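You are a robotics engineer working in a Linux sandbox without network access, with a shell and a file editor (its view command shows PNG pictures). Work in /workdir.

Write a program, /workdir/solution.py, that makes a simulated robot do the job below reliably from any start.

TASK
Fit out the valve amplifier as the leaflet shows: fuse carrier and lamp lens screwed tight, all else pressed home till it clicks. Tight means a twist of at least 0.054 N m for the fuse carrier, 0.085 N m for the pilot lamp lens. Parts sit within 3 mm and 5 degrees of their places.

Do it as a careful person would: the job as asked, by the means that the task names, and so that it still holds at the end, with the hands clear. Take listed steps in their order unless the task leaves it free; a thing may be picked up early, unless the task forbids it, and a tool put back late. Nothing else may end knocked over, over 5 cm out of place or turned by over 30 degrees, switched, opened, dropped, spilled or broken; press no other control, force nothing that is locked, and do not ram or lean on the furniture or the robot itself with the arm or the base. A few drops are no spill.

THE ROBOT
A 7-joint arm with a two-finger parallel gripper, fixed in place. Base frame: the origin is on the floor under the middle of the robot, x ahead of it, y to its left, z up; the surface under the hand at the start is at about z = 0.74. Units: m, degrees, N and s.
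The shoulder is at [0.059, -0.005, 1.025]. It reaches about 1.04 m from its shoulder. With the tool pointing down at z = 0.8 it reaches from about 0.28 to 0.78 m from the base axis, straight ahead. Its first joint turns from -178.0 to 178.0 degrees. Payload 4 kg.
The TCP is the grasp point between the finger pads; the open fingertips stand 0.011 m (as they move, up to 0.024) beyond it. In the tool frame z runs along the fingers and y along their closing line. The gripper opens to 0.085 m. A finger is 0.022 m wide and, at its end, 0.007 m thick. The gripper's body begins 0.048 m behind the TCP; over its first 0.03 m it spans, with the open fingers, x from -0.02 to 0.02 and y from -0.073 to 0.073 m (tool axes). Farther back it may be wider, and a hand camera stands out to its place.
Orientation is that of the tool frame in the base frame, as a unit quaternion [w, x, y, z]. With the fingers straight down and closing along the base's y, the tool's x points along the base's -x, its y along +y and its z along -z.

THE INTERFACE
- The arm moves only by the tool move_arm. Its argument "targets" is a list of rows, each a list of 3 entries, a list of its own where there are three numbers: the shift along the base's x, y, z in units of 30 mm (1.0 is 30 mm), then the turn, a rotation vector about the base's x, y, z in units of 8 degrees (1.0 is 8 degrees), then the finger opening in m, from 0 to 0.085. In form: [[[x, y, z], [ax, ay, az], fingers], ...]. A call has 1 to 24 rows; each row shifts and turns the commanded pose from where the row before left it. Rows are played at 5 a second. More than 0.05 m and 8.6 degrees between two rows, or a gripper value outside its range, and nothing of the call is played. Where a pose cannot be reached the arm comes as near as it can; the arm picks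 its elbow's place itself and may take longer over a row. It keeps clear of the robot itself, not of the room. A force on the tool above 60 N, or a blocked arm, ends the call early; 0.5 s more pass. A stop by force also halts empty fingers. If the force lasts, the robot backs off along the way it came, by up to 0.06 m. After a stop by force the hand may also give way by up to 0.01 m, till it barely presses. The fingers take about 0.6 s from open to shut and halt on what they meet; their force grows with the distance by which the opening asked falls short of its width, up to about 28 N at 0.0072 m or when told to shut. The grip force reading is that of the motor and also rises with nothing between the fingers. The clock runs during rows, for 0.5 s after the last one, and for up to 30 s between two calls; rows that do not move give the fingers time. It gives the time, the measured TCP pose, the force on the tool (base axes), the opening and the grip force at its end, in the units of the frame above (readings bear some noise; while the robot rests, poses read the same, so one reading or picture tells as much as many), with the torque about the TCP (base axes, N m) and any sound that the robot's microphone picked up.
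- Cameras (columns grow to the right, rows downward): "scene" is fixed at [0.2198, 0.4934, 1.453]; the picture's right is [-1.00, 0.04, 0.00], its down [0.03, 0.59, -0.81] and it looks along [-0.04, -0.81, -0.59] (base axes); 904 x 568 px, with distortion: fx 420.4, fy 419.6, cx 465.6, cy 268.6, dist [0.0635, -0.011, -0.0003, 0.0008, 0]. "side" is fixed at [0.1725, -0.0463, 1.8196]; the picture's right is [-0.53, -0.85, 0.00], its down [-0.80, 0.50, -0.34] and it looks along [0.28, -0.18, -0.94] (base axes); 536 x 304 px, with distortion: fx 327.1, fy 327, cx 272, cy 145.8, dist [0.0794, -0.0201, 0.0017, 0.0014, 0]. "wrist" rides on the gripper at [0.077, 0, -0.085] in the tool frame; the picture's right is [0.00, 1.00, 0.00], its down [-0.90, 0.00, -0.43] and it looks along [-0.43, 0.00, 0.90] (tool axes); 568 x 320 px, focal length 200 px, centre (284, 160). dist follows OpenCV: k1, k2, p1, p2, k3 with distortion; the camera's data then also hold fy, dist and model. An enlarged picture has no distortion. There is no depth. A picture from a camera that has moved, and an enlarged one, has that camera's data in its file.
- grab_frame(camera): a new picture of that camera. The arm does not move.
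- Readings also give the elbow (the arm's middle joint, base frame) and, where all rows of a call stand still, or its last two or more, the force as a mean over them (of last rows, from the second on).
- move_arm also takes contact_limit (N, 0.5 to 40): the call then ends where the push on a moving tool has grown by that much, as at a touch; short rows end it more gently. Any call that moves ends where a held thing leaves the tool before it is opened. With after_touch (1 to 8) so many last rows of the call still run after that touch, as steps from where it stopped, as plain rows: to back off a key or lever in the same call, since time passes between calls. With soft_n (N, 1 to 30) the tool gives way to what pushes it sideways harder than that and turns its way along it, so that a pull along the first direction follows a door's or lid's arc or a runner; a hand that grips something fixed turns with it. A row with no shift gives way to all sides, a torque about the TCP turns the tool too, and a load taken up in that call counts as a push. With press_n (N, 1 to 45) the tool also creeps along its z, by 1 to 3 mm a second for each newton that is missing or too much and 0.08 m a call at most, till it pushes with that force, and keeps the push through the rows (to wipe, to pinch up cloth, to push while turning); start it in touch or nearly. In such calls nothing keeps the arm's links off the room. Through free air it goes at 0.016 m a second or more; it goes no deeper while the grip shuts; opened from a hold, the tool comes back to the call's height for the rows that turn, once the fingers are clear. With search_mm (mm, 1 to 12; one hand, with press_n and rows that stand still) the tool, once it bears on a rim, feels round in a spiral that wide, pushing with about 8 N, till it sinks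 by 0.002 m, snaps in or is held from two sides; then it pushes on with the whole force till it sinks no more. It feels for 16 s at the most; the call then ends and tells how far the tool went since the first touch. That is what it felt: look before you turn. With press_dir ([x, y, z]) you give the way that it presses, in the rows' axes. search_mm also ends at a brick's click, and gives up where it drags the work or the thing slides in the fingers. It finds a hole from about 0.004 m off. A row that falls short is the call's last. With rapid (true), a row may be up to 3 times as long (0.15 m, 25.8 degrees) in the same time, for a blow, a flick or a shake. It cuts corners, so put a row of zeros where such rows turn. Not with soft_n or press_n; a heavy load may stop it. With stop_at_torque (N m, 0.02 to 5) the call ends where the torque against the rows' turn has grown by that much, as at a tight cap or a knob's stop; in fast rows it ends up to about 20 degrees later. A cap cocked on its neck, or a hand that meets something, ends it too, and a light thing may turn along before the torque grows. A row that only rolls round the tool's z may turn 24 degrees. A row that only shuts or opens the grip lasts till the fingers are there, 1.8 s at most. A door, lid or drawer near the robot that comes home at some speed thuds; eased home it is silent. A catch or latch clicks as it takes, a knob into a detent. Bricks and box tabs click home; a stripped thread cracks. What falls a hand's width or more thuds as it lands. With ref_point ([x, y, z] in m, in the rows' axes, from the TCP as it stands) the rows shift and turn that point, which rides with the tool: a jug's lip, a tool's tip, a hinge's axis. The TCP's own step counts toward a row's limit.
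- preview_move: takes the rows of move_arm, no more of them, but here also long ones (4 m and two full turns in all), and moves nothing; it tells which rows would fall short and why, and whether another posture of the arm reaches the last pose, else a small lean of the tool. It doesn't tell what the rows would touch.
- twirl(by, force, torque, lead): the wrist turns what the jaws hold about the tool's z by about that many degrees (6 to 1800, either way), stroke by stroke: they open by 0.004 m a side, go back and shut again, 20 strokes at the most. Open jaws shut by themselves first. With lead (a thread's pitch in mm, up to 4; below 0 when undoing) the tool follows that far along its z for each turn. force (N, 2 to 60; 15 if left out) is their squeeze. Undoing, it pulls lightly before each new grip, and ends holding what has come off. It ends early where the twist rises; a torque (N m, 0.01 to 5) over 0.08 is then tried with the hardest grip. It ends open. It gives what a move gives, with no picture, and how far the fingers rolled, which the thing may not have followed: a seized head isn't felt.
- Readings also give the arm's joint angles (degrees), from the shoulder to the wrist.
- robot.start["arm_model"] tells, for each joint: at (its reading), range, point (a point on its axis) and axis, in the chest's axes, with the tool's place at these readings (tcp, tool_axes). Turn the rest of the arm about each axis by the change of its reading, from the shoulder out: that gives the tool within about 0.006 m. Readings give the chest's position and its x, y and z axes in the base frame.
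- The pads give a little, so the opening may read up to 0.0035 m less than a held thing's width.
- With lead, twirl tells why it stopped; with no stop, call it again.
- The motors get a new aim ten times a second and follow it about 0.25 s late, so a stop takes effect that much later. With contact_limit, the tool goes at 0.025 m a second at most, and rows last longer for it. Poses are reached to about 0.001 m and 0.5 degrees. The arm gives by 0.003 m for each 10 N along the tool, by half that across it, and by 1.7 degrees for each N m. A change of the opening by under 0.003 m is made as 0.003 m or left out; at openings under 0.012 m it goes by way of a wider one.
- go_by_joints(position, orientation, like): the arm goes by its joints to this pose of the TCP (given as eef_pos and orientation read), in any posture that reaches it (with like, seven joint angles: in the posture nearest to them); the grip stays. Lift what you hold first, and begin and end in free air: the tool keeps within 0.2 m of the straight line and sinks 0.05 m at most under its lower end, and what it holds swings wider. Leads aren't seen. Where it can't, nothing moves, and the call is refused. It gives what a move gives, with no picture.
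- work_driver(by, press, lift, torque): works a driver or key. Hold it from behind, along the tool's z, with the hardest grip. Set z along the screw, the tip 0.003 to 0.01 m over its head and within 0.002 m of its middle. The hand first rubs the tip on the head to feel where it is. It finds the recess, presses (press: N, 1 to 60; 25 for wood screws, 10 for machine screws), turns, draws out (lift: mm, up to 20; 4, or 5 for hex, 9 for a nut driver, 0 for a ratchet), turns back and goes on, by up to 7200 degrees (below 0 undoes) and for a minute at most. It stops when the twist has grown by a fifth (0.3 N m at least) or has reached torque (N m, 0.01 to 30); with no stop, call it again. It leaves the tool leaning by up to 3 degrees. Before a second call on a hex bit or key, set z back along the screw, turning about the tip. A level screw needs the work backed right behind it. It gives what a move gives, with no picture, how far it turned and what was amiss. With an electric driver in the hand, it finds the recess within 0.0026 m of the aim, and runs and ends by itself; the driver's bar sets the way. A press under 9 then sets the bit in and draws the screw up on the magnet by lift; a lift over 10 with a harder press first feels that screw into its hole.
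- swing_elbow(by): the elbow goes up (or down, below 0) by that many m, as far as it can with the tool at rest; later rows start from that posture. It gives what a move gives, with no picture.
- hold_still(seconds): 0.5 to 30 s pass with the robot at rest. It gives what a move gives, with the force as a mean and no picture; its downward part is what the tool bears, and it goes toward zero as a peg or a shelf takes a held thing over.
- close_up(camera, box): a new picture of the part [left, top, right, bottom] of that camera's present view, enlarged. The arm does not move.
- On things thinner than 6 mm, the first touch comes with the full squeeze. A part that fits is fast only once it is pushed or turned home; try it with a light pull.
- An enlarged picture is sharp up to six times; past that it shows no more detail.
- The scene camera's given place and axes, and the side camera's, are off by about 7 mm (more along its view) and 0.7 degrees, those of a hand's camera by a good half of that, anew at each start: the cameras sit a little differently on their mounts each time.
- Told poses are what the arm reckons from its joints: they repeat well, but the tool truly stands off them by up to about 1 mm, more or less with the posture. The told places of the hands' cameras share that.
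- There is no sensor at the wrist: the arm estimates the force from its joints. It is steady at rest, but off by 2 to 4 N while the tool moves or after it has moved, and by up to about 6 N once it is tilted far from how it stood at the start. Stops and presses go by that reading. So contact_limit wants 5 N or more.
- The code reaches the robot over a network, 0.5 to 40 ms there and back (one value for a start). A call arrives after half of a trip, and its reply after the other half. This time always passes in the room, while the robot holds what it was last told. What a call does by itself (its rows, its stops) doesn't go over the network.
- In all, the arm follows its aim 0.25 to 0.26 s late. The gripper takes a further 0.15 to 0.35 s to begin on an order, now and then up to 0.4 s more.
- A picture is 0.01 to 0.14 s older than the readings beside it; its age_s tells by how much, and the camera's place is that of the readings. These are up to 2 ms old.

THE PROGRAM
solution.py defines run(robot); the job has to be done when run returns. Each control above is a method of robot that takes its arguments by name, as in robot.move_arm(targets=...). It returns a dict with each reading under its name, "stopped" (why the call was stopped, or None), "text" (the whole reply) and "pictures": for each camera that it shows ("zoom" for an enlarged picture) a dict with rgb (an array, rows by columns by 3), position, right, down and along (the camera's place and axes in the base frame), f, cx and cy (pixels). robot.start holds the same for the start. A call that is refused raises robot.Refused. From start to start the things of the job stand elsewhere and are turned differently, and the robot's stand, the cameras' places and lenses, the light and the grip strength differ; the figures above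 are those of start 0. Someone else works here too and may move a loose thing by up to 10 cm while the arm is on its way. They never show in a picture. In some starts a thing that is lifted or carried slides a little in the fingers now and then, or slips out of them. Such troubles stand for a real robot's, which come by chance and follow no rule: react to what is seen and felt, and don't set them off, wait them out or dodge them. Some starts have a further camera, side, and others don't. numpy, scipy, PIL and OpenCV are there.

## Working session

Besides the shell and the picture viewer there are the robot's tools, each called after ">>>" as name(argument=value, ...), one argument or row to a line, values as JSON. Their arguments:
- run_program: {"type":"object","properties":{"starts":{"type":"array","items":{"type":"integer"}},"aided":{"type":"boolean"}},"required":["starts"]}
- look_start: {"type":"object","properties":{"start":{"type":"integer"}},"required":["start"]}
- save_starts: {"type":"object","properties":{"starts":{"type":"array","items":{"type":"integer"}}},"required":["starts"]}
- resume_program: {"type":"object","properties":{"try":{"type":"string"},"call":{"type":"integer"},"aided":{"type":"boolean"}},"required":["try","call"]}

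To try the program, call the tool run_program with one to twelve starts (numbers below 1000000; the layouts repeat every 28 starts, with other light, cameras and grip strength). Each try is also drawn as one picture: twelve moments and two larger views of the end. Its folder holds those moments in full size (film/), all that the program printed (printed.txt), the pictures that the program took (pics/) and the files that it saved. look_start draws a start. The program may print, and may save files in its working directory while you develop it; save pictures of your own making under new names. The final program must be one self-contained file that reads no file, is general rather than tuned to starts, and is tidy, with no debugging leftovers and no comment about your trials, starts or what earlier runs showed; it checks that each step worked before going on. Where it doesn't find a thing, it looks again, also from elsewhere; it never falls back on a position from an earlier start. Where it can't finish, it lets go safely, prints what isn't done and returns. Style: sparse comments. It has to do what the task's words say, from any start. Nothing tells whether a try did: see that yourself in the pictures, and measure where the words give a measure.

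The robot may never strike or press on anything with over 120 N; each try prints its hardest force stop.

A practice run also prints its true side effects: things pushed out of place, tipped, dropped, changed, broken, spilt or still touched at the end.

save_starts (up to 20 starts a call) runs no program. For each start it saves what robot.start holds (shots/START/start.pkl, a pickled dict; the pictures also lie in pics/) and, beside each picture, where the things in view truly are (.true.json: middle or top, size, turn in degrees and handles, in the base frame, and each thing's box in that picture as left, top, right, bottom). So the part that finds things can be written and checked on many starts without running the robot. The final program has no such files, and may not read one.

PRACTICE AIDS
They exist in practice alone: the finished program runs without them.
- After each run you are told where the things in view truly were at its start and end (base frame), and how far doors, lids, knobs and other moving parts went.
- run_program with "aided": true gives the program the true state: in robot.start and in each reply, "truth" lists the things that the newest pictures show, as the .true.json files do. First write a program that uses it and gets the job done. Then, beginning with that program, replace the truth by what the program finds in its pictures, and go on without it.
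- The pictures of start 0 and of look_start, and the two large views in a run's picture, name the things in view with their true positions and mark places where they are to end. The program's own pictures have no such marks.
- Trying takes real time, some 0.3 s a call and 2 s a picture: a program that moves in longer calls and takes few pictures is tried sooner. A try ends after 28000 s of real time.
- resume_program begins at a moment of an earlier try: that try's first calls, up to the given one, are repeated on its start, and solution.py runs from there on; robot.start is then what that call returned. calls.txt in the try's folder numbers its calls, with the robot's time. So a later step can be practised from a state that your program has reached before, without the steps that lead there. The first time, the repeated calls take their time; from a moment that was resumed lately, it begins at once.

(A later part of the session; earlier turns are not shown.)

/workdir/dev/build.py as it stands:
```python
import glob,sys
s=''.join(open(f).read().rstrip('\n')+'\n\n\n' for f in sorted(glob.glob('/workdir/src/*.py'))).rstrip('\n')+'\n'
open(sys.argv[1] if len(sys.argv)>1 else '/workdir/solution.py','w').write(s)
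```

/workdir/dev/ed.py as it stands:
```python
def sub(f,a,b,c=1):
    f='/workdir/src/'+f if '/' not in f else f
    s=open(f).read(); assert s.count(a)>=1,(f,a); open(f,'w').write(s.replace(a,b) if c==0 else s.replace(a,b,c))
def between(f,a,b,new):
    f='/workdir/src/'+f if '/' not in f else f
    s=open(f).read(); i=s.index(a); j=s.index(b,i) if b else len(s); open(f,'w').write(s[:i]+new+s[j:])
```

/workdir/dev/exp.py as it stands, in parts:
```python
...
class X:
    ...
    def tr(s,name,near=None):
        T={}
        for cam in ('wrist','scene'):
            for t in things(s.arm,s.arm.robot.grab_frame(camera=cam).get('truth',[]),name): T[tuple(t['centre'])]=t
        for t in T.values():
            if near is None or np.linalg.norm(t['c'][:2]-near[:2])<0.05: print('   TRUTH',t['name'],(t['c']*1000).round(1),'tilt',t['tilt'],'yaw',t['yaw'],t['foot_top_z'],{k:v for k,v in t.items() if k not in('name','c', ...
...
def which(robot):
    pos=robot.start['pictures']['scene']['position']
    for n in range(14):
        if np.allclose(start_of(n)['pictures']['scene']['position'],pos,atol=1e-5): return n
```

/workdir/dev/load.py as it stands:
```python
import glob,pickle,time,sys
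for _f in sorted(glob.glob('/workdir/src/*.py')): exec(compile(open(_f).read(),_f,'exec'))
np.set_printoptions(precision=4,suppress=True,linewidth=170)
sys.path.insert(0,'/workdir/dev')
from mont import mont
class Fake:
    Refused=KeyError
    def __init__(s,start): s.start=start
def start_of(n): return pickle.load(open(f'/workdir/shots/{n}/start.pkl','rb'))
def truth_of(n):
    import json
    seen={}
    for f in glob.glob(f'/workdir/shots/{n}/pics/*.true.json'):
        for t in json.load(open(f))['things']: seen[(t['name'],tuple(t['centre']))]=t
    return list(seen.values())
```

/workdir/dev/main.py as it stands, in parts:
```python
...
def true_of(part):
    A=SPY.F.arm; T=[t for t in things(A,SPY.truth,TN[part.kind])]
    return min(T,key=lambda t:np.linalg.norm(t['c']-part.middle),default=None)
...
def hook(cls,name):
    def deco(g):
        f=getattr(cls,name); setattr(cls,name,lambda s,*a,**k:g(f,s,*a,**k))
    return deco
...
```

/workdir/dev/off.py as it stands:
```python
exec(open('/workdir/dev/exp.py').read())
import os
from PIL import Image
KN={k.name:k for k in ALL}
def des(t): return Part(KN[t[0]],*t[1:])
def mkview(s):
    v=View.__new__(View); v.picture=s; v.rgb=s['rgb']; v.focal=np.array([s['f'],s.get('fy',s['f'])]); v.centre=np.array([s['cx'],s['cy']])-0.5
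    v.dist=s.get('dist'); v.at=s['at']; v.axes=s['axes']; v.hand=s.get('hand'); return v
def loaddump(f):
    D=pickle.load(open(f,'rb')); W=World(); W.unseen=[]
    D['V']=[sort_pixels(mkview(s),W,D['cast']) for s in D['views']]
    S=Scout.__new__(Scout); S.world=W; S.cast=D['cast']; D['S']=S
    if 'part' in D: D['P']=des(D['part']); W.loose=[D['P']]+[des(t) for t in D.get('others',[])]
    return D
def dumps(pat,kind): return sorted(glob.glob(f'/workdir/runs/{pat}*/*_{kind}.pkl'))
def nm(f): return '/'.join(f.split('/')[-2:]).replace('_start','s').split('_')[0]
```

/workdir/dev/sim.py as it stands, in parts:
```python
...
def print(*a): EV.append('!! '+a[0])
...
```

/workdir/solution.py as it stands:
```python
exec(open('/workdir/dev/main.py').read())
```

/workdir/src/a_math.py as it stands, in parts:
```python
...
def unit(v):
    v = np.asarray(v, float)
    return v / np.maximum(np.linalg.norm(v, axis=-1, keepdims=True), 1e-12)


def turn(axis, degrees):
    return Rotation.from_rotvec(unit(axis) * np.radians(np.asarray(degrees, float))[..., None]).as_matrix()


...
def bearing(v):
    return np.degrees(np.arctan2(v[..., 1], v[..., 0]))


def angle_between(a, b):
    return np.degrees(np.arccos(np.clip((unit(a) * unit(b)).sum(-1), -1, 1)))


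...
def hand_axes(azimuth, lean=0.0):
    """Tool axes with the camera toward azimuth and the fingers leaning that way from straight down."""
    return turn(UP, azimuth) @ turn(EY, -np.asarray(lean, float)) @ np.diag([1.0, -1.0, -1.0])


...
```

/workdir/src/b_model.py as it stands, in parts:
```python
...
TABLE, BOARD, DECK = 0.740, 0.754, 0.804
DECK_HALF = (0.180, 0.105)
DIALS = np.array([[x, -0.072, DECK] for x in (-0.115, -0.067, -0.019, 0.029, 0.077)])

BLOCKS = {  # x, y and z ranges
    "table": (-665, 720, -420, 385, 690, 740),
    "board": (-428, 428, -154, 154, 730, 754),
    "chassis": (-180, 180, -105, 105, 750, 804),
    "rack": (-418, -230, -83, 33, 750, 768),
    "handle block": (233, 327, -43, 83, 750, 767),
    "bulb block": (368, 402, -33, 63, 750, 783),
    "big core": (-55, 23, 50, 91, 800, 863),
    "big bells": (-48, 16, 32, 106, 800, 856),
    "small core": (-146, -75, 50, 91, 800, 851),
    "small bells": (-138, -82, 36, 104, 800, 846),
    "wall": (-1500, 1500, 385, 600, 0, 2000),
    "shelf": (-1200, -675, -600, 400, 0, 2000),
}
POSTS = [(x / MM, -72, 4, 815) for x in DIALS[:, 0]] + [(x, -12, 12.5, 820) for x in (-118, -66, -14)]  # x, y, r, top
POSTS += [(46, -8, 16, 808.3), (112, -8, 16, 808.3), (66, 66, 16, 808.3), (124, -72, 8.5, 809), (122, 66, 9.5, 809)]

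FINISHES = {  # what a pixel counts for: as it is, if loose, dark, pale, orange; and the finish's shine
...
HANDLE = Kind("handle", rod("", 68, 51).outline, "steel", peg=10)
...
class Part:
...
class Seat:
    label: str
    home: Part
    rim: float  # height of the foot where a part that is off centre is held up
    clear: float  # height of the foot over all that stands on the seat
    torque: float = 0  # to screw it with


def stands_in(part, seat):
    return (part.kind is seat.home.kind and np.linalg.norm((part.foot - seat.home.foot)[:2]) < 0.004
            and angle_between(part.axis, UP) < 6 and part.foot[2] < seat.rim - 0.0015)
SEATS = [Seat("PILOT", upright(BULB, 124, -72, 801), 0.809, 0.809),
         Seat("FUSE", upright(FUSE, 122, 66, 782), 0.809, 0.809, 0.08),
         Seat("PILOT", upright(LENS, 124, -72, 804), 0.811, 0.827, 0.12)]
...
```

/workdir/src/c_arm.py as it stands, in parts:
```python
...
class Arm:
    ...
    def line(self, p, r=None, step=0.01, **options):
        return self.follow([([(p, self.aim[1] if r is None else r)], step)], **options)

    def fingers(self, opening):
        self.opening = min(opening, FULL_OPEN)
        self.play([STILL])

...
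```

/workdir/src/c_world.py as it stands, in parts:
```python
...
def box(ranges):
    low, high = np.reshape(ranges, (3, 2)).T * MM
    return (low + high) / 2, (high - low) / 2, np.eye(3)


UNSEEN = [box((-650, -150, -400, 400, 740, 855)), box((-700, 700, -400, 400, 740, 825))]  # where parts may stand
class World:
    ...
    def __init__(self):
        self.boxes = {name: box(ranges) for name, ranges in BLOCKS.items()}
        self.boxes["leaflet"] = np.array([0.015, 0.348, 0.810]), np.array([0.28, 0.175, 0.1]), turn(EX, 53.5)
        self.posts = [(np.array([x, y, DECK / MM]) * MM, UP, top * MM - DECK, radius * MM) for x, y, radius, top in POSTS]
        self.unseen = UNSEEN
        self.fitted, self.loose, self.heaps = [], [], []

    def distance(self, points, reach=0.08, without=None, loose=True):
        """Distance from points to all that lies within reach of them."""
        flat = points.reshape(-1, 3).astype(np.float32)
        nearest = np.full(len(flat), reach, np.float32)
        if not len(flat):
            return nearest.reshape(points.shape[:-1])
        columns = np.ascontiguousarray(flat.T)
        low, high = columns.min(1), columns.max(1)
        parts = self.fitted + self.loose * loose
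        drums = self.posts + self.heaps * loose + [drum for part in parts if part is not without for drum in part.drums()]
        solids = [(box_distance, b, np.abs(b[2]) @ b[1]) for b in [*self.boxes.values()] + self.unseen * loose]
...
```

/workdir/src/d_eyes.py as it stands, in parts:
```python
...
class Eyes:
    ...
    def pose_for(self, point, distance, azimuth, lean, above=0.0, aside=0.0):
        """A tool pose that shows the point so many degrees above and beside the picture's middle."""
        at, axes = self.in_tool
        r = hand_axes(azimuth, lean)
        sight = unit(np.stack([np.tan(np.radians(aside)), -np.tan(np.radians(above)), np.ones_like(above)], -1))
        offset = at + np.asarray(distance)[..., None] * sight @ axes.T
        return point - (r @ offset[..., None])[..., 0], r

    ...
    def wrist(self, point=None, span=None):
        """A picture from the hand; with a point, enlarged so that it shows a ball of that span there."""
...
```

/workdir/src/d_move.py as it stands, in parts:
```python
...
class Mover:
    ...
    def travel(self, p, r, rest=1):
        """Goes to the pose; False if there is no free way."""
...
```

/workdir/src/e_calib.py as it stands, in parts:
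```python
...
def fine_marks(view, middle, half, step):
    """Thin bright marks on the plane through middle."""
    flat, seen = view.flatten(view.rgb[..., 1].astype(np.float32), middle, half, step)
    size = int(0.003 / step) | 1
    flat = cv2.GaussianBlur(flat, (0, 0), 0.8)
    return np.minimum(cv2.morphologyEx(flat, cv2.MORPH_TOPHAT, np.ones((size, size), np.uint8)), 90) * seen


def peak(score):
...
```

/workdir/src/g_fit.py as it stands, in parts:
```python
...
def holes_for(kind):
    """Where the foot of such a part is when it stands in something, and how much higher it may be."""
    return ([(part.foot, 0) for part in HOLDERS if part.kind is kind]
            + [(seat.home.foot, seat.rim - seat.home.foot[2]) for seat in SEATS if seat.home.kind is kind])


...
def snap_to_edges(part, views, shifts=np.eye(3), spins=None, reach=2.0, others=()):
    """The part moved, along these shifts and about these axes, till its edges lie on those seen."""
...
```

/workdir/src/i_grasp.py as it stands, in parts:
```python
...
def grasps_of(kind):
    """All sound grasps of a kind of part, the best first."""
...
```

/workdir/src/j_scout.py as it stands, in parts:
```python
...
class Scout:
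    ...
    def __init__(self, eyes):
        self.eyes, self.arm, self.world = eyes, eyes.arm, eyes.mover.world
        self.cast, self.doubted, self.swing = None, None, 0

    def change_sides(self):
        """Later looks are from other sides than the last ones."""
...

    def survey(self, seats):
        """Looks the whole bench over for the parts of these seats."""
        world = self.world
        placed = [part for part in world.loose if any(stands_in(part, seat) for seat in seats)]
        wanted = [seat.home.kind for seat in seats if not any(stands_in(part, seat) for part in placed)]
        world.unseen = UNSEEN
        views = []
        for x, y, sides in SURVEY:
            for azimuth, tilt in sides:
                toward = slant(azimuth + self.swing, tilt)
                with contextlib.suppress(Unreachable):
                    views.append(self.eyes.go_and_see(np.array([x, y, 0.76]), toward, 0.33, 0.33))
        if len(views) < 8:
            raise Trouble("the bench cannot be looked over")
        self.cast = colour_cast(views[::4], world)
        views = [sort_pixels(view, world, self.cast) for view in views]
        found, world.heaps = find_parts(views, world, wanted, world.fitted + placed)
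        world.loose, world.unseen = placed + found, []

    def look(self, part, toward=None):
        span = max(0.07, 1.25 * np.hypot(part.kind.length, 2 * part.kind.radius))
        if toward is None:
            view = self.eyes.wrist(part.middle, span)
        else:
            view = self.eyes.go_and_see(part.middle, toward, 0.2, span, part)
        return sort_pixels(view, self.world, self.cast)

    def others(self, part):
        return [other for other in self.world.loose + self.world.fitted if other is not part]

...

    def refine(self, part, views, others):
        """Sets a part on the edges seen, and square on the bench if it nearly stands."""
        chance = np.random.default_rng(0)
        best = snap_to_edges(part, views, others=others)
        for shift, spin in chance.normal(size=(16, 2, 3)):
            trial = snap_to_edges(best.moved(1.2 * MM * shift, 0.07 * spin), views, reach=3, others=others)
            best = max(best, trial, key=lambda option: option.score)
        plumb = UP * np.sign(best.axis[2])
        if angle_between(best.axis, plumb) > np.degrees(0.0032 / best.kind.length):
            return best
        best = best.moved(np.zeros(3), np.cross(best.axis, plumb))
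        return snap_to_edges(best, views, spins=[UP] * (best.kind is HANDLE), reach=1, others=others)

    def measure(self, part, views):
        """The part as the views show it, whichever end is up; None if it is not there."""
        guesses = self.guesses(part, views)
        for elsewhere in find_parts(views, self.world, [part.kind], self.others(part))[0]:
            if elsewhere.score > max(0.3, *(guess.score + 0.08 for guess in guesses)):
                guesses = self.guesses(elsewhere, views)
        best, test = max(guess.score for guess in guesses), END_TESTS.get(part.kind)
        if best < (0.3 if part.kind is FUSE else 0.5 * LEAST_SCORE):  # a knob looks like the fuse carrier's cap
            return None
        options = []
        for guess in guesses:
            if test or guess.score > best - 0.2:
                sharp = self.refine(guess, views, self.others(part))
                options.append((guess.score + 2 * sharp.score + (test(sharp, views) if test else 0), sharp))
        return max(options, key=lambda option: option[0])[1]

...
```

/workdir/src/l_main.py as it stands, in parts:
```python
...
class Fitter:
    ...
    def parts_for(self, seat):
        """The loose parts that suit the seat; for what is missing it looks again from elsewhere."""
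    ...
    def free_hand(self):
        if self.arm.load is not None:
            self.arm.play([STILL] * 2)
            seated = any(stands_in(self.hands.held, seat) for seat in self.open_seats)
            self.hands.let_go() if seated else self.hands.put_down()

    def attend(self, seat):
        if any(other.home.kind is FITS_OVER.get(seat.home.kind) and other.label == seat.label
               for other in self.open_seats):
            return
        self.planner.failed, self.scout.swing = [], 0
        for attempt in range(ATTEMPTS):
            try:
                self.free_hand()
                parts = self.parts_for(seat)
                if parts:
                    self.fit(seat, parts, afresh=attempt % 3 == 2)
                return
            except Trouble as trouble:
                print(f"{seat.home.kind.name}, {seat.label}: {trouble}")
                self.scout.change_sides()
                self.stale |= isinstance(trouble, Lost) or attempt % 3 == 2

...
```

```bash
cd /workdir && cp -r src tmp/src_019 && python3 - <<'E'
exec(open('dev/ed.py').read())
sub('b_model.py','''DIALS = np.array([[x, -0.072, DECK] for x in (-0.115, -0.067, -0.019, 0.029, 0.077)])
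''','''DIALS = np.array([[x, -0.072, DECK] for x in (-0.115, -0.067, -0.019, 0.029, 0.077)])
LABELS = DIALS[[0, -1]] - 0.0235 * EY
''')
between('b_model.py','BLOCKS = {','POSTS = ','''BLOCKS = {  # x, y and z ranges
    "table": (-665, 720, -420, 385, 690, 740),
    "board": (-428, 428, -154, 154, 730, 754),
    "rack": (-418, -230, -83, 33, 750, 768),
    "handle block": (233, 327, -43, 83, 750, 767),
    "bulb block": (368, 402, -33, 63, 750, 783),
    "wall": (-1500, 1500, 385, 600, 0, 2000),
    "shelf": (-1200, -675, -600, 400, 0, 2000),
}
CHASSIS = {
    "chassis": (-180, 180, -105, 105, 750, 804),
    "big core": (-55, 23, 50, 91, 800, 863),
    "big bells": (-48, 16, 32, 106, 800, 856),
    "small core": (-146, -75, 50, 91, 800, 851),
    "small bells": (-138, -82, 36, 104, 800, 846),
}
''')
sub('b_model.py','''    torque: float = 0  # to screw it with
''','''    torque: float = 0  # to screw it with

    def __post_init__(self):
        self.on_chassis = self.home.foot
''')
sub('c_world.py','''        self.posts = [(np.array([x, y, DECK / MM]) * MM, UP, top * MM - DECK, radius * MM) for x, y, radius, top in POSTS]
        self.unseen = UNSEEN
        self.fitted, self.loose, self.heaps = [], [], []
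''','''        self.unseen = UNSEEN
        self.fitted, self.loose, self.heaps = [], [], []
        self.place_chassis(np.zeros(3), np.eye(3))

    def place_chassis(self, p, r):
        """Sets the chassis, with its seats, at this pose; it stands loose on the board."""
        for name, ranges in CHASSIS.items():
            middle, half, _ = box(ranges)
            self.boxes[name] = p + r @ middle, half, r
        self.posts = [(p + r @ [x * MM, y * MM, DECK], UP, top * MM - DECK, radius * MM) for x, y, radius, top in POSTS]
        for seat in SEATS:
            seat.home.foot, seat.home.frame = p + r @ seat.on_chassis, r
''')
sub('j_scout.py','''        self.cast, self.doubted, self.swing = None, None, 0
''','''        self.cast, self.doubted, self.swing = None, None, 0
        self.lettering = None
''')
sub('j_scout.py','''    def survey(self, seats):''','''    def follow_chassis(self):
        """Notices, by its lettering, how far the chassis has been nudged since the first such look."""
        eyes, step = self.eyes, 0.00025
        if not eyes.mover.travel(*eyes.pose_for(LABELS.mean(0), 0.25, 90, 30, above=12), rest=2):
            return
        view = eyes.wrist(LABELS.mean(0), 0.15)
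        self.lettering = self.lettering or [fine_marks(view, label, (0.016, 0.005), step) for label in LABELS]
        found = [peak(cv2.matchTemplate(fine_marks(view, label, (0.031, 0.020), step), pattern, cv2.TM_CCOEFF_NORMED))
                 for label, pattern in zip(LABELS, self.lettering)]
        shifts = np.array([np.r_[spot * step, 0] for spot, _ in found])
        if min(score for _, score in found) > 0.7 and abs(shifts[1, 0] - shifts[0, 0]) < MM:
            r = turn(UP, bearing(np.diff(LABELS + shifts, axis=0)[0]))
            self.world.place_chassis((LABELS + shifts - LABELS @ r.T).mean(0), r)

    def survey(self, seats):''')
between('j_scout.py','    def refine(','        for shift, spin in chance','''    def refine(self, part, expected, views, others):
        """Sets a part on the edges seen, and square on the bench if it nearly stands."""
        chance = np.random.default_rng(0)
        starts = [part, expected] + [Part(part.kind, hole + rise * UP, part.frame if part.kind is HANDLE else np.eye(3))
                                     for hole, play in holes_for(part.kind) for rise in np.arange(0, play + MM, 0.003)]
        best = max((snap_to_edges(start, views, others=others) for start in starts
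                    if np.linalg.norm(start.middle - part.middle) < 0.007 and start.axis @ part.axis > 0.9),
                   key=lambda option: option.score)
''')
sub('j_scout.py','sharp = self.refine(guess, views, self.others(part))','sharp = self.refine(guess, part, views, self.others(part))')
sub('l_main.py','''                self.free_hand()
                parts = self.parts_for(seat)
                if parts:
''','''                self.free_hand()
                parts = self.parts_for(seat)
                if parts:
                    self.scout.follow_chassis()
''')
E
grep -n "BLOCKS" src/*.py dev/*.py | head; python3 - <<'E'
exec(open('/workdir/dev/off.py').read())
for f in ['runs/019_start63/009_examine.pkl','runs/019_start63/011_examine.pkl','runs/019_start63/013_examine.pkl']:
    D=loaddump('/workdir/'+f); S,P,V=D['S'],D['P'],D['V']; tr=D.get('truth'); t=time.time()
    m=S.measure(P,V); print(round(m.score,2),angle_between(m.axis,UP),((m.middle-tr['c'])*1000).round(1),round(time.time()-t,1))
E
```

```text
src/b_model.py:8:BLOCKS = {  # x, y and z ranges
src/c_world.py:59:        self.boxes = {name: box(ranges) for name, ranges in BLOCKS.items()}
0.27 1.2194326777763662e-05 [-0.2 -1.   0.3] 1.8
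0.24 0.0005007999254209401 [-2.3 -2.5  2.3] 3.0
0.34 8.840577721688402e-05 [-1.3 -1.   0. ] 3.0
```

```bash
cd /workdir && ls data | tr '\n' ' '; sed -n '/def which/,/^def /p' dev/exp.py; cp dev/hooks.py dev/hooks_base.py; cat >> dev/hooks_base.py <<'E'
@hook(World,'place_chassis')
def _(f,s,p,r): log('  chassis',(p*1000).round(2),round(bearing(r[:,0]),3)); return f(s,p,r)
E
cp dev/hooks_base.py dev/hooks.py; cat >> dev/hooks.py <<'E'
OFF=[0]
@hook(Hands,'push')
def _(f,s,p,most):
    if most==MOST_PUSH:
        n=which(SPY); d=(2.0,-2.0,3.5,-3.5,5,-5)[n%6]*MM*unit(np.cross(s.arm.r[:,1],UP))
        log('  OFFSET',(d*1000).round(1)); s.arm.play([(d,np.zeros(3)),STILL]); p=p+d
    return f(s,p,most)
@hook(Fitter,'fit')
def _(f,s,seat,*a,**k):
    f(s,seat,*a,**k)
    t=true_of(seat.home); log('  TRUE',t)
    for az in (90,0):
        part=Part(seat.home.kind,seat.home.foot,np.eye(3)); s.world.fitted.remove(seat.home); s.world.loose.append(part)
        g=[g for g in grasps_of(part.kind) if g.tilt<6][0]
        r=hand_axes(az+30,0); p=part.foot+g.p[2]*UP
        s.arm.fingers(g.width+0.02); s.mover.travel(p+0.07*UP,r); s.arm.line(p,r,step=0.008); s.arm.fingers(0)
        for dd in (-1,1):
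            s.arm.line(p+dd*0.003*r[:,1],r,rest=2); s.scout.look(part); log('  NUDGE',az,dd,(r[:,1]).round(2),vs(part))
        s.arm.line(p,r,rest=2); s.scout.look(part); log('  CENTRE',vs(part))
        s.arm.fingers(g.width+0.02); s.arm.line(p+0.07*UP,r); s.scout.look(part); log('  AFTER',vs(part))
        s.world.loose.remove(part); s.world.fitted.append(seat.home)
    s.scout.follow_chassis()
E
echo '{"cached":1,"limit":1500,"same":3,"seats":[14]}' > dev/cfg.json
```

```text
0 1 10 12 13 2 4 6 8 9 def which(robot):
    pos=robot.start['pictures']['scene']['position']
    for n in range(14):
        if np.allclose(start_of(n)['pictures']['scene']['position'],pos,atol=1e-5): return n
```

>>> run_program(
  starts=[0,2,4,9],
  aided=true,
)

```text
start 0: the program ran to its end; ended at 104 s after 68 calls; force stops 0; side effects: none; picture: runs/020_start0/film.png
truly, at the start (base frame, m): valve shield middle [0.677, 0.015, 0.754], turned 132.0 degrees; small valve middle [0.812, -0.027, 0.79], turned -135.0 degrees; valve shield middle [0.629, -0.002, 0.754], turned 106.0 degrees; small valve middle [0.765, -0.074, 0.79], turned -135.0 degrees; fluted knob middle [0.349, -0.325, 0.749], turned 139.0 degrees; valve shield middle [0.819, 0.045, 0.763], turned 70.0 degrees; black-based power valve middle [0.823, -0.266, 0.769], turned -118.0 degrees; black-based power valve middle [0.778, -0.226, 0.769], turned -56.0 degrees; small valve middle [0.718, -0.12, 0.79], turned -135.0 degrees; brown-based rectifier valve middle [0.815, -0.123, 0.804], turned -135.0 degrees; fuse carrier middle [0.273, -0.652, 0.756], turned -41.0 degrees; pilot bulb middle [0.299, -0.61, 0.788], turned -135.0 degrees; fluted knob middle [0.169, -0.487, 0.749],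 turned -92.0 degrees; pilot lamp lens middle [0.214, -0.525, 0.769], turned -135.0 degrees; fluted knob middle [0.147, -0.557, 0.749], turned 1.0 degrees; fluted knob middle [0.238, -0.409, 0.749], turned -51.0 degrees
truly, at the end (base frame, m): valve shield middle [0.677, 0.015, 0.754], turned 132.0 degrees; small valve middle [0.812, -0.027, 0.79], turned -135.0 degrees; valve shield middle [0.629, -0.002, 0.754], turned 106.0 degrees; small valve middle [0.765, -0.074, 0.79], turned -135.0 degrees; fluted knob middle [0.349, -0.325, 0.749], turned 139.0 degrees; valve shield middle [0.819, 0.045, 0.763], turned 70.0 degrees; black-based power valve middle [0.823, -0.266, 0.769], turned -118.0 degrees; black-based power valve middle [0.778, -0.226, 0.769], turned -56.0 degrees; small valve middle [0.718, -0.12, 0.79], turned -135.0 degrees; brown-based rectifier valve middle [0.581, -0.441, 0.845], turned -165.0 degrees; fuse carrier middle [0.273, -0.652, 0.756], turned -41.0 degrees; pilot bulb middle [0.299, -0.61, 0.788], turned -135.0 degrees; fluted knob middle [0.169, -0.487, 0.749], turned -92.0 degrees; pilot lamp lens middle [0.214, -0.525, 0.769], turned -135.0 degrees; fluted knob middle [0.147, -0.557, 0.749], turned 1.0 degrees; fluted knob middle [0.238, -0.409, 0.749], turned -51.0 degrees
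18 open; {}

start 2: the program ran to its end; ended at 106 s after 74 calls; force stops 0; side effects: none; picture: runs/020_start2/film.png
truly, at the start (base frame, m): valve shield middle [0.214, 0.6, 0.784], turned -45.0 degrees; small valve middle [0.168, 0.741, 0.79], turned -45.0 degrees; valve shield middle [0.146, 0.531, 0.754], turned -89.0 degrees; small valve middle [0.215, 0.694, 0.79], turned -45.0 degrees; fluted knob middle [0.493, 0.243, 0.749], turned 156.0 degrees; valve shield middle [0.046, 0.644, 0.754], turned 104.0 degrees; black-based power valve middle [0.218, 0.791, 0.797], turned -45.0 degrees; black-based power valve middle [0.351, 0.673, 0.77], turned -133.0 degrees; small valve middle [0.262, 0.648, 0.79], turned -45.0 degrees; brown-based rectifier valve middle [0.264, 0.744, 0.804], turned -45.0 degrees; fuse carrier middle [0.77, 0.146, 0.749], turned -136.0 degrees; pilot bulb middle [0.752, 0.229, 0.788], turned -45.0 degrees; fluted knob middle [0.7, 0.075, 0.749], turned 47.0 degrees; pilot lamp lens middle [0.593, 0.13, 0.755], turned 89.0 degrees; fluted knob middle [0.55, 0.191, 0.749], turned -68.0 degrees; fluted knob middle [0.547, 0.272, 0.763], turned -109.0 degrees
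truly, at the end (base frame, m): valve shield middle [0.214, 0.6, 0.784], turned -45.0 degrees; small valve middle [0.168, 0.741, 0.79], turned -45.0 degrees; valve shield middle [0.146, 0.531, 0.754], turned -89.0 degrees; small valve middle [0.215, 0.694, 0.79], turned -45.0 degrees; fluted knob middle [0.493, 0.243, 0.749], turned 156.0 degrees; valve shield middle [0.046, 0.644, 0.754], turned 104.0 degrees; black-based power valve middle [0.218, 0.791, 0.797], turned -45.0 degrees; black-based power valve middle [0.353, 0.671, 0.769], turned -56.0 degrees; small valve middle [0.261, 0.648, 0.79], turned -45.0 degrees; brown-based rectifier valve middle [0.582, 0.512, 0.845], turned -74.0 degrees; fuse carrier middle [0.77, 0.146, 0.749], turned -136.0 degrees; pilot bulb middle [0.752, 0.229, 0.788], turned -45.0 degrees; fluted knob middle [0.7, 0.075, 0.749], turned 47.0 degrees; pilot lamp lens middle [0.593, 0.13, 0.755], turned 89.0 degrees; fluted knob middle [0.55, 0.191, 0.749], turned -68.0 degrees; fluted knob middle [0.547, 0.272, 0.763], turned -109.0 degrees
18 open; {}

start 4: the program ran to its end; ended at 103 s after 66 calls; force stops 0; side effects: none; picture: runs/020_start4/film.png
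truly, at the start (base frame, m): valve shield middle [0.621, 0.023, 0.754], turned 120.0 degrees; small valve middle [0.812, -0.027, 0.79], turned -135.0 degrees; valve shield middle [0.67, 0.061, 0.754], turned 113.0 degrees; small valve middle [0.765, -0.074, 0.79], turned -135.0 degrees; fluted knob middle [0.206, -0.467, 0.749], turned -15.0 degrees; valve shield middle [0.642, -0.009, 0.754], turned 107.0 degrees; black-based power valve middle [1.002, -0.078, 0.755], turned 158.0 degrees; black-based power valve middle [0.677, -0.154, 0.77], turned 140.0 degrees; small valve middle [0.718, -0.12, 0.79], turned -135.0 degrees; brown-based rectifier valve middle [0.815, -0.123, 0.804], turned -135.0 degrees; fuse carrier middle [0.336, -0.743, 0.749], turned -110.0 degrees; pilot bulb middle [0.299, -0.61, 0.788], turned -135.0 degrees; fluted knob middle [0.276, -0.393, 0.749], turned -42.0 degrees; pilot lamp lens middle [0.197, -0.6, 0.755], turned -1.0 degrees; fluted knob middle [0.15, -0.549, 0.749], turned 152.0 degrees; fluted knob middle [0.346, -0.416, 0.763], turned 70.0 degrees
truly, at the end (base frame, m): valve shield middle [0.621, 0.023, 0.754], turned 120.0 degrees; small valve middle [0.812, -0.027, 0.79], turned -135.0 degrees; valve shield middle [0.67, 0.061, 0.754], turned 113.0 degrees; small valve middle [0.765, -0.074, 0.79], turned -135.0 degrees; fluted knob middle [0.206, -0.467, 0.749], turned -15.0 degrees; valve shield middle [0.642, -0.009, 0.754], turned 107.0 degrees; black-based power valve middle [1.002, -0.078, 0.755], turned 158.0 degrees; black-based power valve middle [0.676, -0.156, 0.769], turned -144.0 degrees; small valve middle [0.718, -0.12, 0.79], turned -135.0 degrees; brown-based rectifier valve middle [0.581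, -0.441, 0.845], turned -164.0 degrees; fuse carrier middle [0.336, -0.743, 0.749], turned -110.0 degrees; pilot bulb middle [0.299, -0.61, 0.788], turned -135.0 degrees; fluted knob middle [0.276, -0.393, 0.749], turned -42.0 degrees; pilot lamp lens middle [0.197, -0.6, 0.755], turned -1.0 degrees; fluted knob middle [0.15, -0.549, 0.749], turned 152.0 degrees; fluted knob middle [0.346, -0.416, 0.763], turned 70.0 degrees
18 open; {}

start 9: the program ran to its end; ended at 105 s after 69 calls; force stops 0; side effects: none; picture: runs/020_start9/film.png
truly, at the start (base frame, m): valve shield middle [0.629, -0.05, 0.754], turned 136.0 degrees; small valve middle [0.812, -0.027, 0.79], turned -135.0 degrees; valve shield middle [0.602, 0.014, 0.754], turned 140.0 degrees; small valve middle [0.765, -0.074, 0.79], turned -135.0 degrees; fluted knob middle [0.322, -0.291, 0.749], turned 2.0 degrees; valve shield middle [0.734, 0.107, 0.754], turned 45.0 degrees; black-based power valve middle [0.861, -0.076, 0.797], turned -135.0 degrees; black-based power valve middle [0.768, -0.17, 0.797], turned -135.0 degrees; small valve middle [0.718, -0.12, 0.79], turned -135.0 degrees; brown-based rectifier valve middle [0.815, -0.123, 0.804], turned -135.0 degrees; fuse carrier middle [0.252, -0.669, 0.749], turned 107.0 degrees; pilot bulb middle [0.299, -0.61, 0.788], turned -135.0 degrees; fluted knob middle [0.362, -0.451, 0.763], turned -43.0 degrees; pilot lamp lens middle [0.336, -0.392, 0.769], turned 30.0 degrees; fluted knob middle [0.157, -0.454, 0.749], turned 61.0 degrees; fluted knob middle [0.137, -0.519, 0.749], turned 143.0 degrees
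truly, at the end (base frame, m): valve shield middle [0.629, -0.05, 0.754], turned 136.0 degrees; small valve middle [0.812, -0.027, 0.79], turned -135.0 degrees; valve shield middle [0.602, 0.014, 0.754], turned 140.0 degrees; small valve middle [0.765, -0.074, 0.79], turned -135.0 degrees; fluted knob middle [0.322, -0.291, 0.749], turned 2.0 degrees; valve shield middle [0.734, 0.107, 0.754], turned 45.0 degrees; black-based power valve middle [0.861, -0.076, 0.797], turned -135.0 degrees; black-based power valve middle [0.768, -0.17, 0.797], turned -135.0 degrees; small valve middle [0.718, -0.12, 0.79], turned -135.0 degrees; brown-based rectifier valve middle [0.582, -0.442, 0.845], turned -165.0 degrees; fuse carrier middle [0.252, -0.669, 0.749], turned 107.0 degrees; pilot bulb middle [0.299, -0.61, 0.788], turned -135.0 degrees; fluted knob middle [0.362, -0.451, 0.763], turned -43.0 degrees; pilot lamp lens middle [0.336, -0.392, 0.769], turned 30.0 degrees; fluted knob middle [0.157, -0.454, 0.749], turned 61.0 degrees; fluted knob middle [0.137, -0.519, 0.749], turned 143.0 degrees
18 open; {}
```

```bash
cd /workdir && for d in runs/020_*; do echo $d; grep -E "OFFSET|NUDGE|CENTRE|AFTER|done #|chassis|snap|held" $d/log.txt | cut -c1-130; done; grep TRUE runs/020_start0/log.txt
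```

```text
runs/020_start0
  chassis [0. 0. 0.] 0.0
  chassis [ 0. -0.  0.] -0.001
  held #3 | before err [-0.5 -1.3  0.1] tilt 0.1/0 |
  OFFSET [-0. -2.  0.]
    c34 t62 move_arm 2  p [ 66.2  61.2 873.6] F [ 0.3  2.1 16. ] w 38.7 J [-36, 47, 7, 69, -6, 47, -1] ['heard: snap']
  done #4 err [-0.2 -1.3  0.2] tilt 0.0/1
  NUDGE 90 -1 [0.87 0.5  0.  ] err [ 0.5 -0.6  0.2] tilt 0.0/1
  NUDGE 90 1 [0.87 0.5  0.  ] err [-0.2 -1.3  0.2] tilt 0.0/0
  CENTRE err [ 0.5 -0.6  0.2] tilt 0.0/1
  AFTER err [ 0.5 -0.6  0.2] tilt 0.0/1
  NUDGE 0 -1 [ 0.5  -0.87  0.  ] err [-0.2 -1.3  0.2] tilt 0.0/0
  NUDGE 0 1 [ 0.5  -0.87  0.  ] err [-0.2  0.1  0.2] tilt 0.0/2
  CENTRE err [-0.2  0.1  0.2] tilt 0.0/1
  AFTER err [-0.2  0.1  0.2] tilt 0.0/1
  chassis [0.12 0.04 0.  ] -0.009
runs/020_start2
  chassis [0. 0. 0.] 0.0
  chassis [ 0. -0.  0.] -0.001
  held #3 | before err [ 0.5 -0.3 -0.5] tilt 0.2/3 |
  OFFSET [-0.  -3.5  0. ]
    c34 t62 move_arm 2  p [ 66.5  59.1 873.3] F [ 1.1  2.5 18. ] w 38.4 J [44, 54, 0, 56, 0, 54, 0] ['heard: snap']
  done #4 err [-0.1  1.9 -0.2] tilt 0.0/3
  NUDGE 90 -1 [0.87 0.5  0.  ] err [-0.1  1.9 -0.2] tilt 0.0/3
  NUDGE 90 1 [0.87 0.5  0.  ] err [-0.1  1.9 -0.2] tilt 0.0/3
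  CENTRE err [-0.1  1.9 -0.2] tilt 0.0/3
  AFTER err [-0.1  1.9 -0.2] tilt 0.0/3
  NUDGE 0 -1 [ 0.5  -0.87  0.  ] err [-0.1  1.9 -0.2] tilt 0.0/3
  NUDGE 0 1 [ 0.5  -0.87  0.  ] err [-0.1  1.9 -0.2] tilt 0.0/3
  CENTRE err [-0.1  1.9 -0.2] tilt 0.0/3
  AFTER err [ 2.  -0.3 -0.2] tilt 0.0/1
  chassis [0.09 0.2  0.  ] -0.014
runs/020_start4
  chassis [0. 0. 0.] 0.0
  chassis [-0. -0.  0.] -0.0
  held #3 | before err [-0.2 -1.4 -0.4] tilt 0.2/0 |
  OFFSET [ 0. -5.  0.]
    c32 t59 move_arm 2  p [ 66.1  57.8 874.9] F [-0.8  3.3 14.5] w 38.4 J [-44, 48, -9, 70, 12, 47, -12] ['heard: snap']
  done #4 err [-0.5  1.2 -1.1] tilt 0.0/3
  NUDGE 90 -1 [0.87 0.5  0.  ] err [-0.5  1.2 -1.1] tilt 0.0/3
  NUDGE 90 1 [0.87 0.5  0.  ] err [-0.5  1.2 -1.1] tilt 0.0/3
  CENTRE err [-0.5  1.2 -1.1] tilt 0.0/3
  AFTER err [-0.5  1.2 -1.1] tilt 0.0/3
  NUDGE 0 -1 [ 0.5  -0.87  0.  ] err [-0.5 -0.2 -1.1] tilt 0.0/1
  NUDGE 0 1 [ 0.5  -0.87  0.  ] err [ 0.2  0.5 -1.1] tilt 0.0/2
  CENTRE err [ 0.2  0.5 -1.1] tilt 0.0/1
  AFTER err [ 0.2  0.5 -1.1] tilt 0.0/1
  chassis [0.21 0.33 0.  ] -0.026
runs/020_start9
  chassis [0. 0. 0.] 0.0
  chassis [ 0. -0.  0.] -0.0
  held #3 | before err [-0.2 -0.4  1. ] tilt 0.3/0 |
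  OFFSET [ 0.   3.5 -0. ]
    c35 t62 move_arm 2  p [ 66.2  64.6 875. ] F [ 2.3 -2.  17.6] w 38.5 J [-44, 48, -10, 68, 12, 48, -14] ['heard: snap']
  done #4 err [-0.3 -3.  -0.4] tilt 0.0/3
  NUDGE 90 -1 [0.87 0.5  0.  ] err [ 1.1 -1.5 -0.4] tilt 0.0/2
  NUDGE 90 1 [0.87 0.5  0.  ] err [ 0.4 -2.3 -0.4] tilt 0.0/2
  CENTRE err [ 0.4 -2.3 -0.4] tilt 0.0/2
  AFTER err [ 0.4 -2.3 -0.4] tilt 0.0/2
  NUDGE 0 -1 [ 0.5  -0.87  0.  ] err [-1.  -0.8 -0.4] tilt 0.0/1
  NUDGE 0 1 [ 0.5  -0.87  0.  ] err [-0.3 -0.1 -0.4] tilt 0.0/1
  CENTRE err [-1.  -0.8 -0.4] tilt 0.0/0
  AFTER err [-1.  -0.8 -0.4] tilt 0.0/0
  chassis [-0.01  0.26  0.  ] -0.014
  TRUE {'name': 'brown-based rectifier valve', 'centre': [0.582, -0.442, 0.845], 'size': [0.039, 0.039, 0.097], 'yaw': -165.0, 'tilt': 1, 'foot_top_z': [0.796, 0.893], 'c': array([0.0662, 0.0673, 0.8443])}
```

```bash
cd /workdir && cp dev/hooks_base.py dev/hooks.py && echo '{"cached":0,"limit":4500,"same":4}' > dev/cfg.json && python3 dev/build.py && python3 -c "import solution" && wc solution.py && cp solution.py tmp/solution_021.py
```

```text
  2168  13448 107442 solution.py
```

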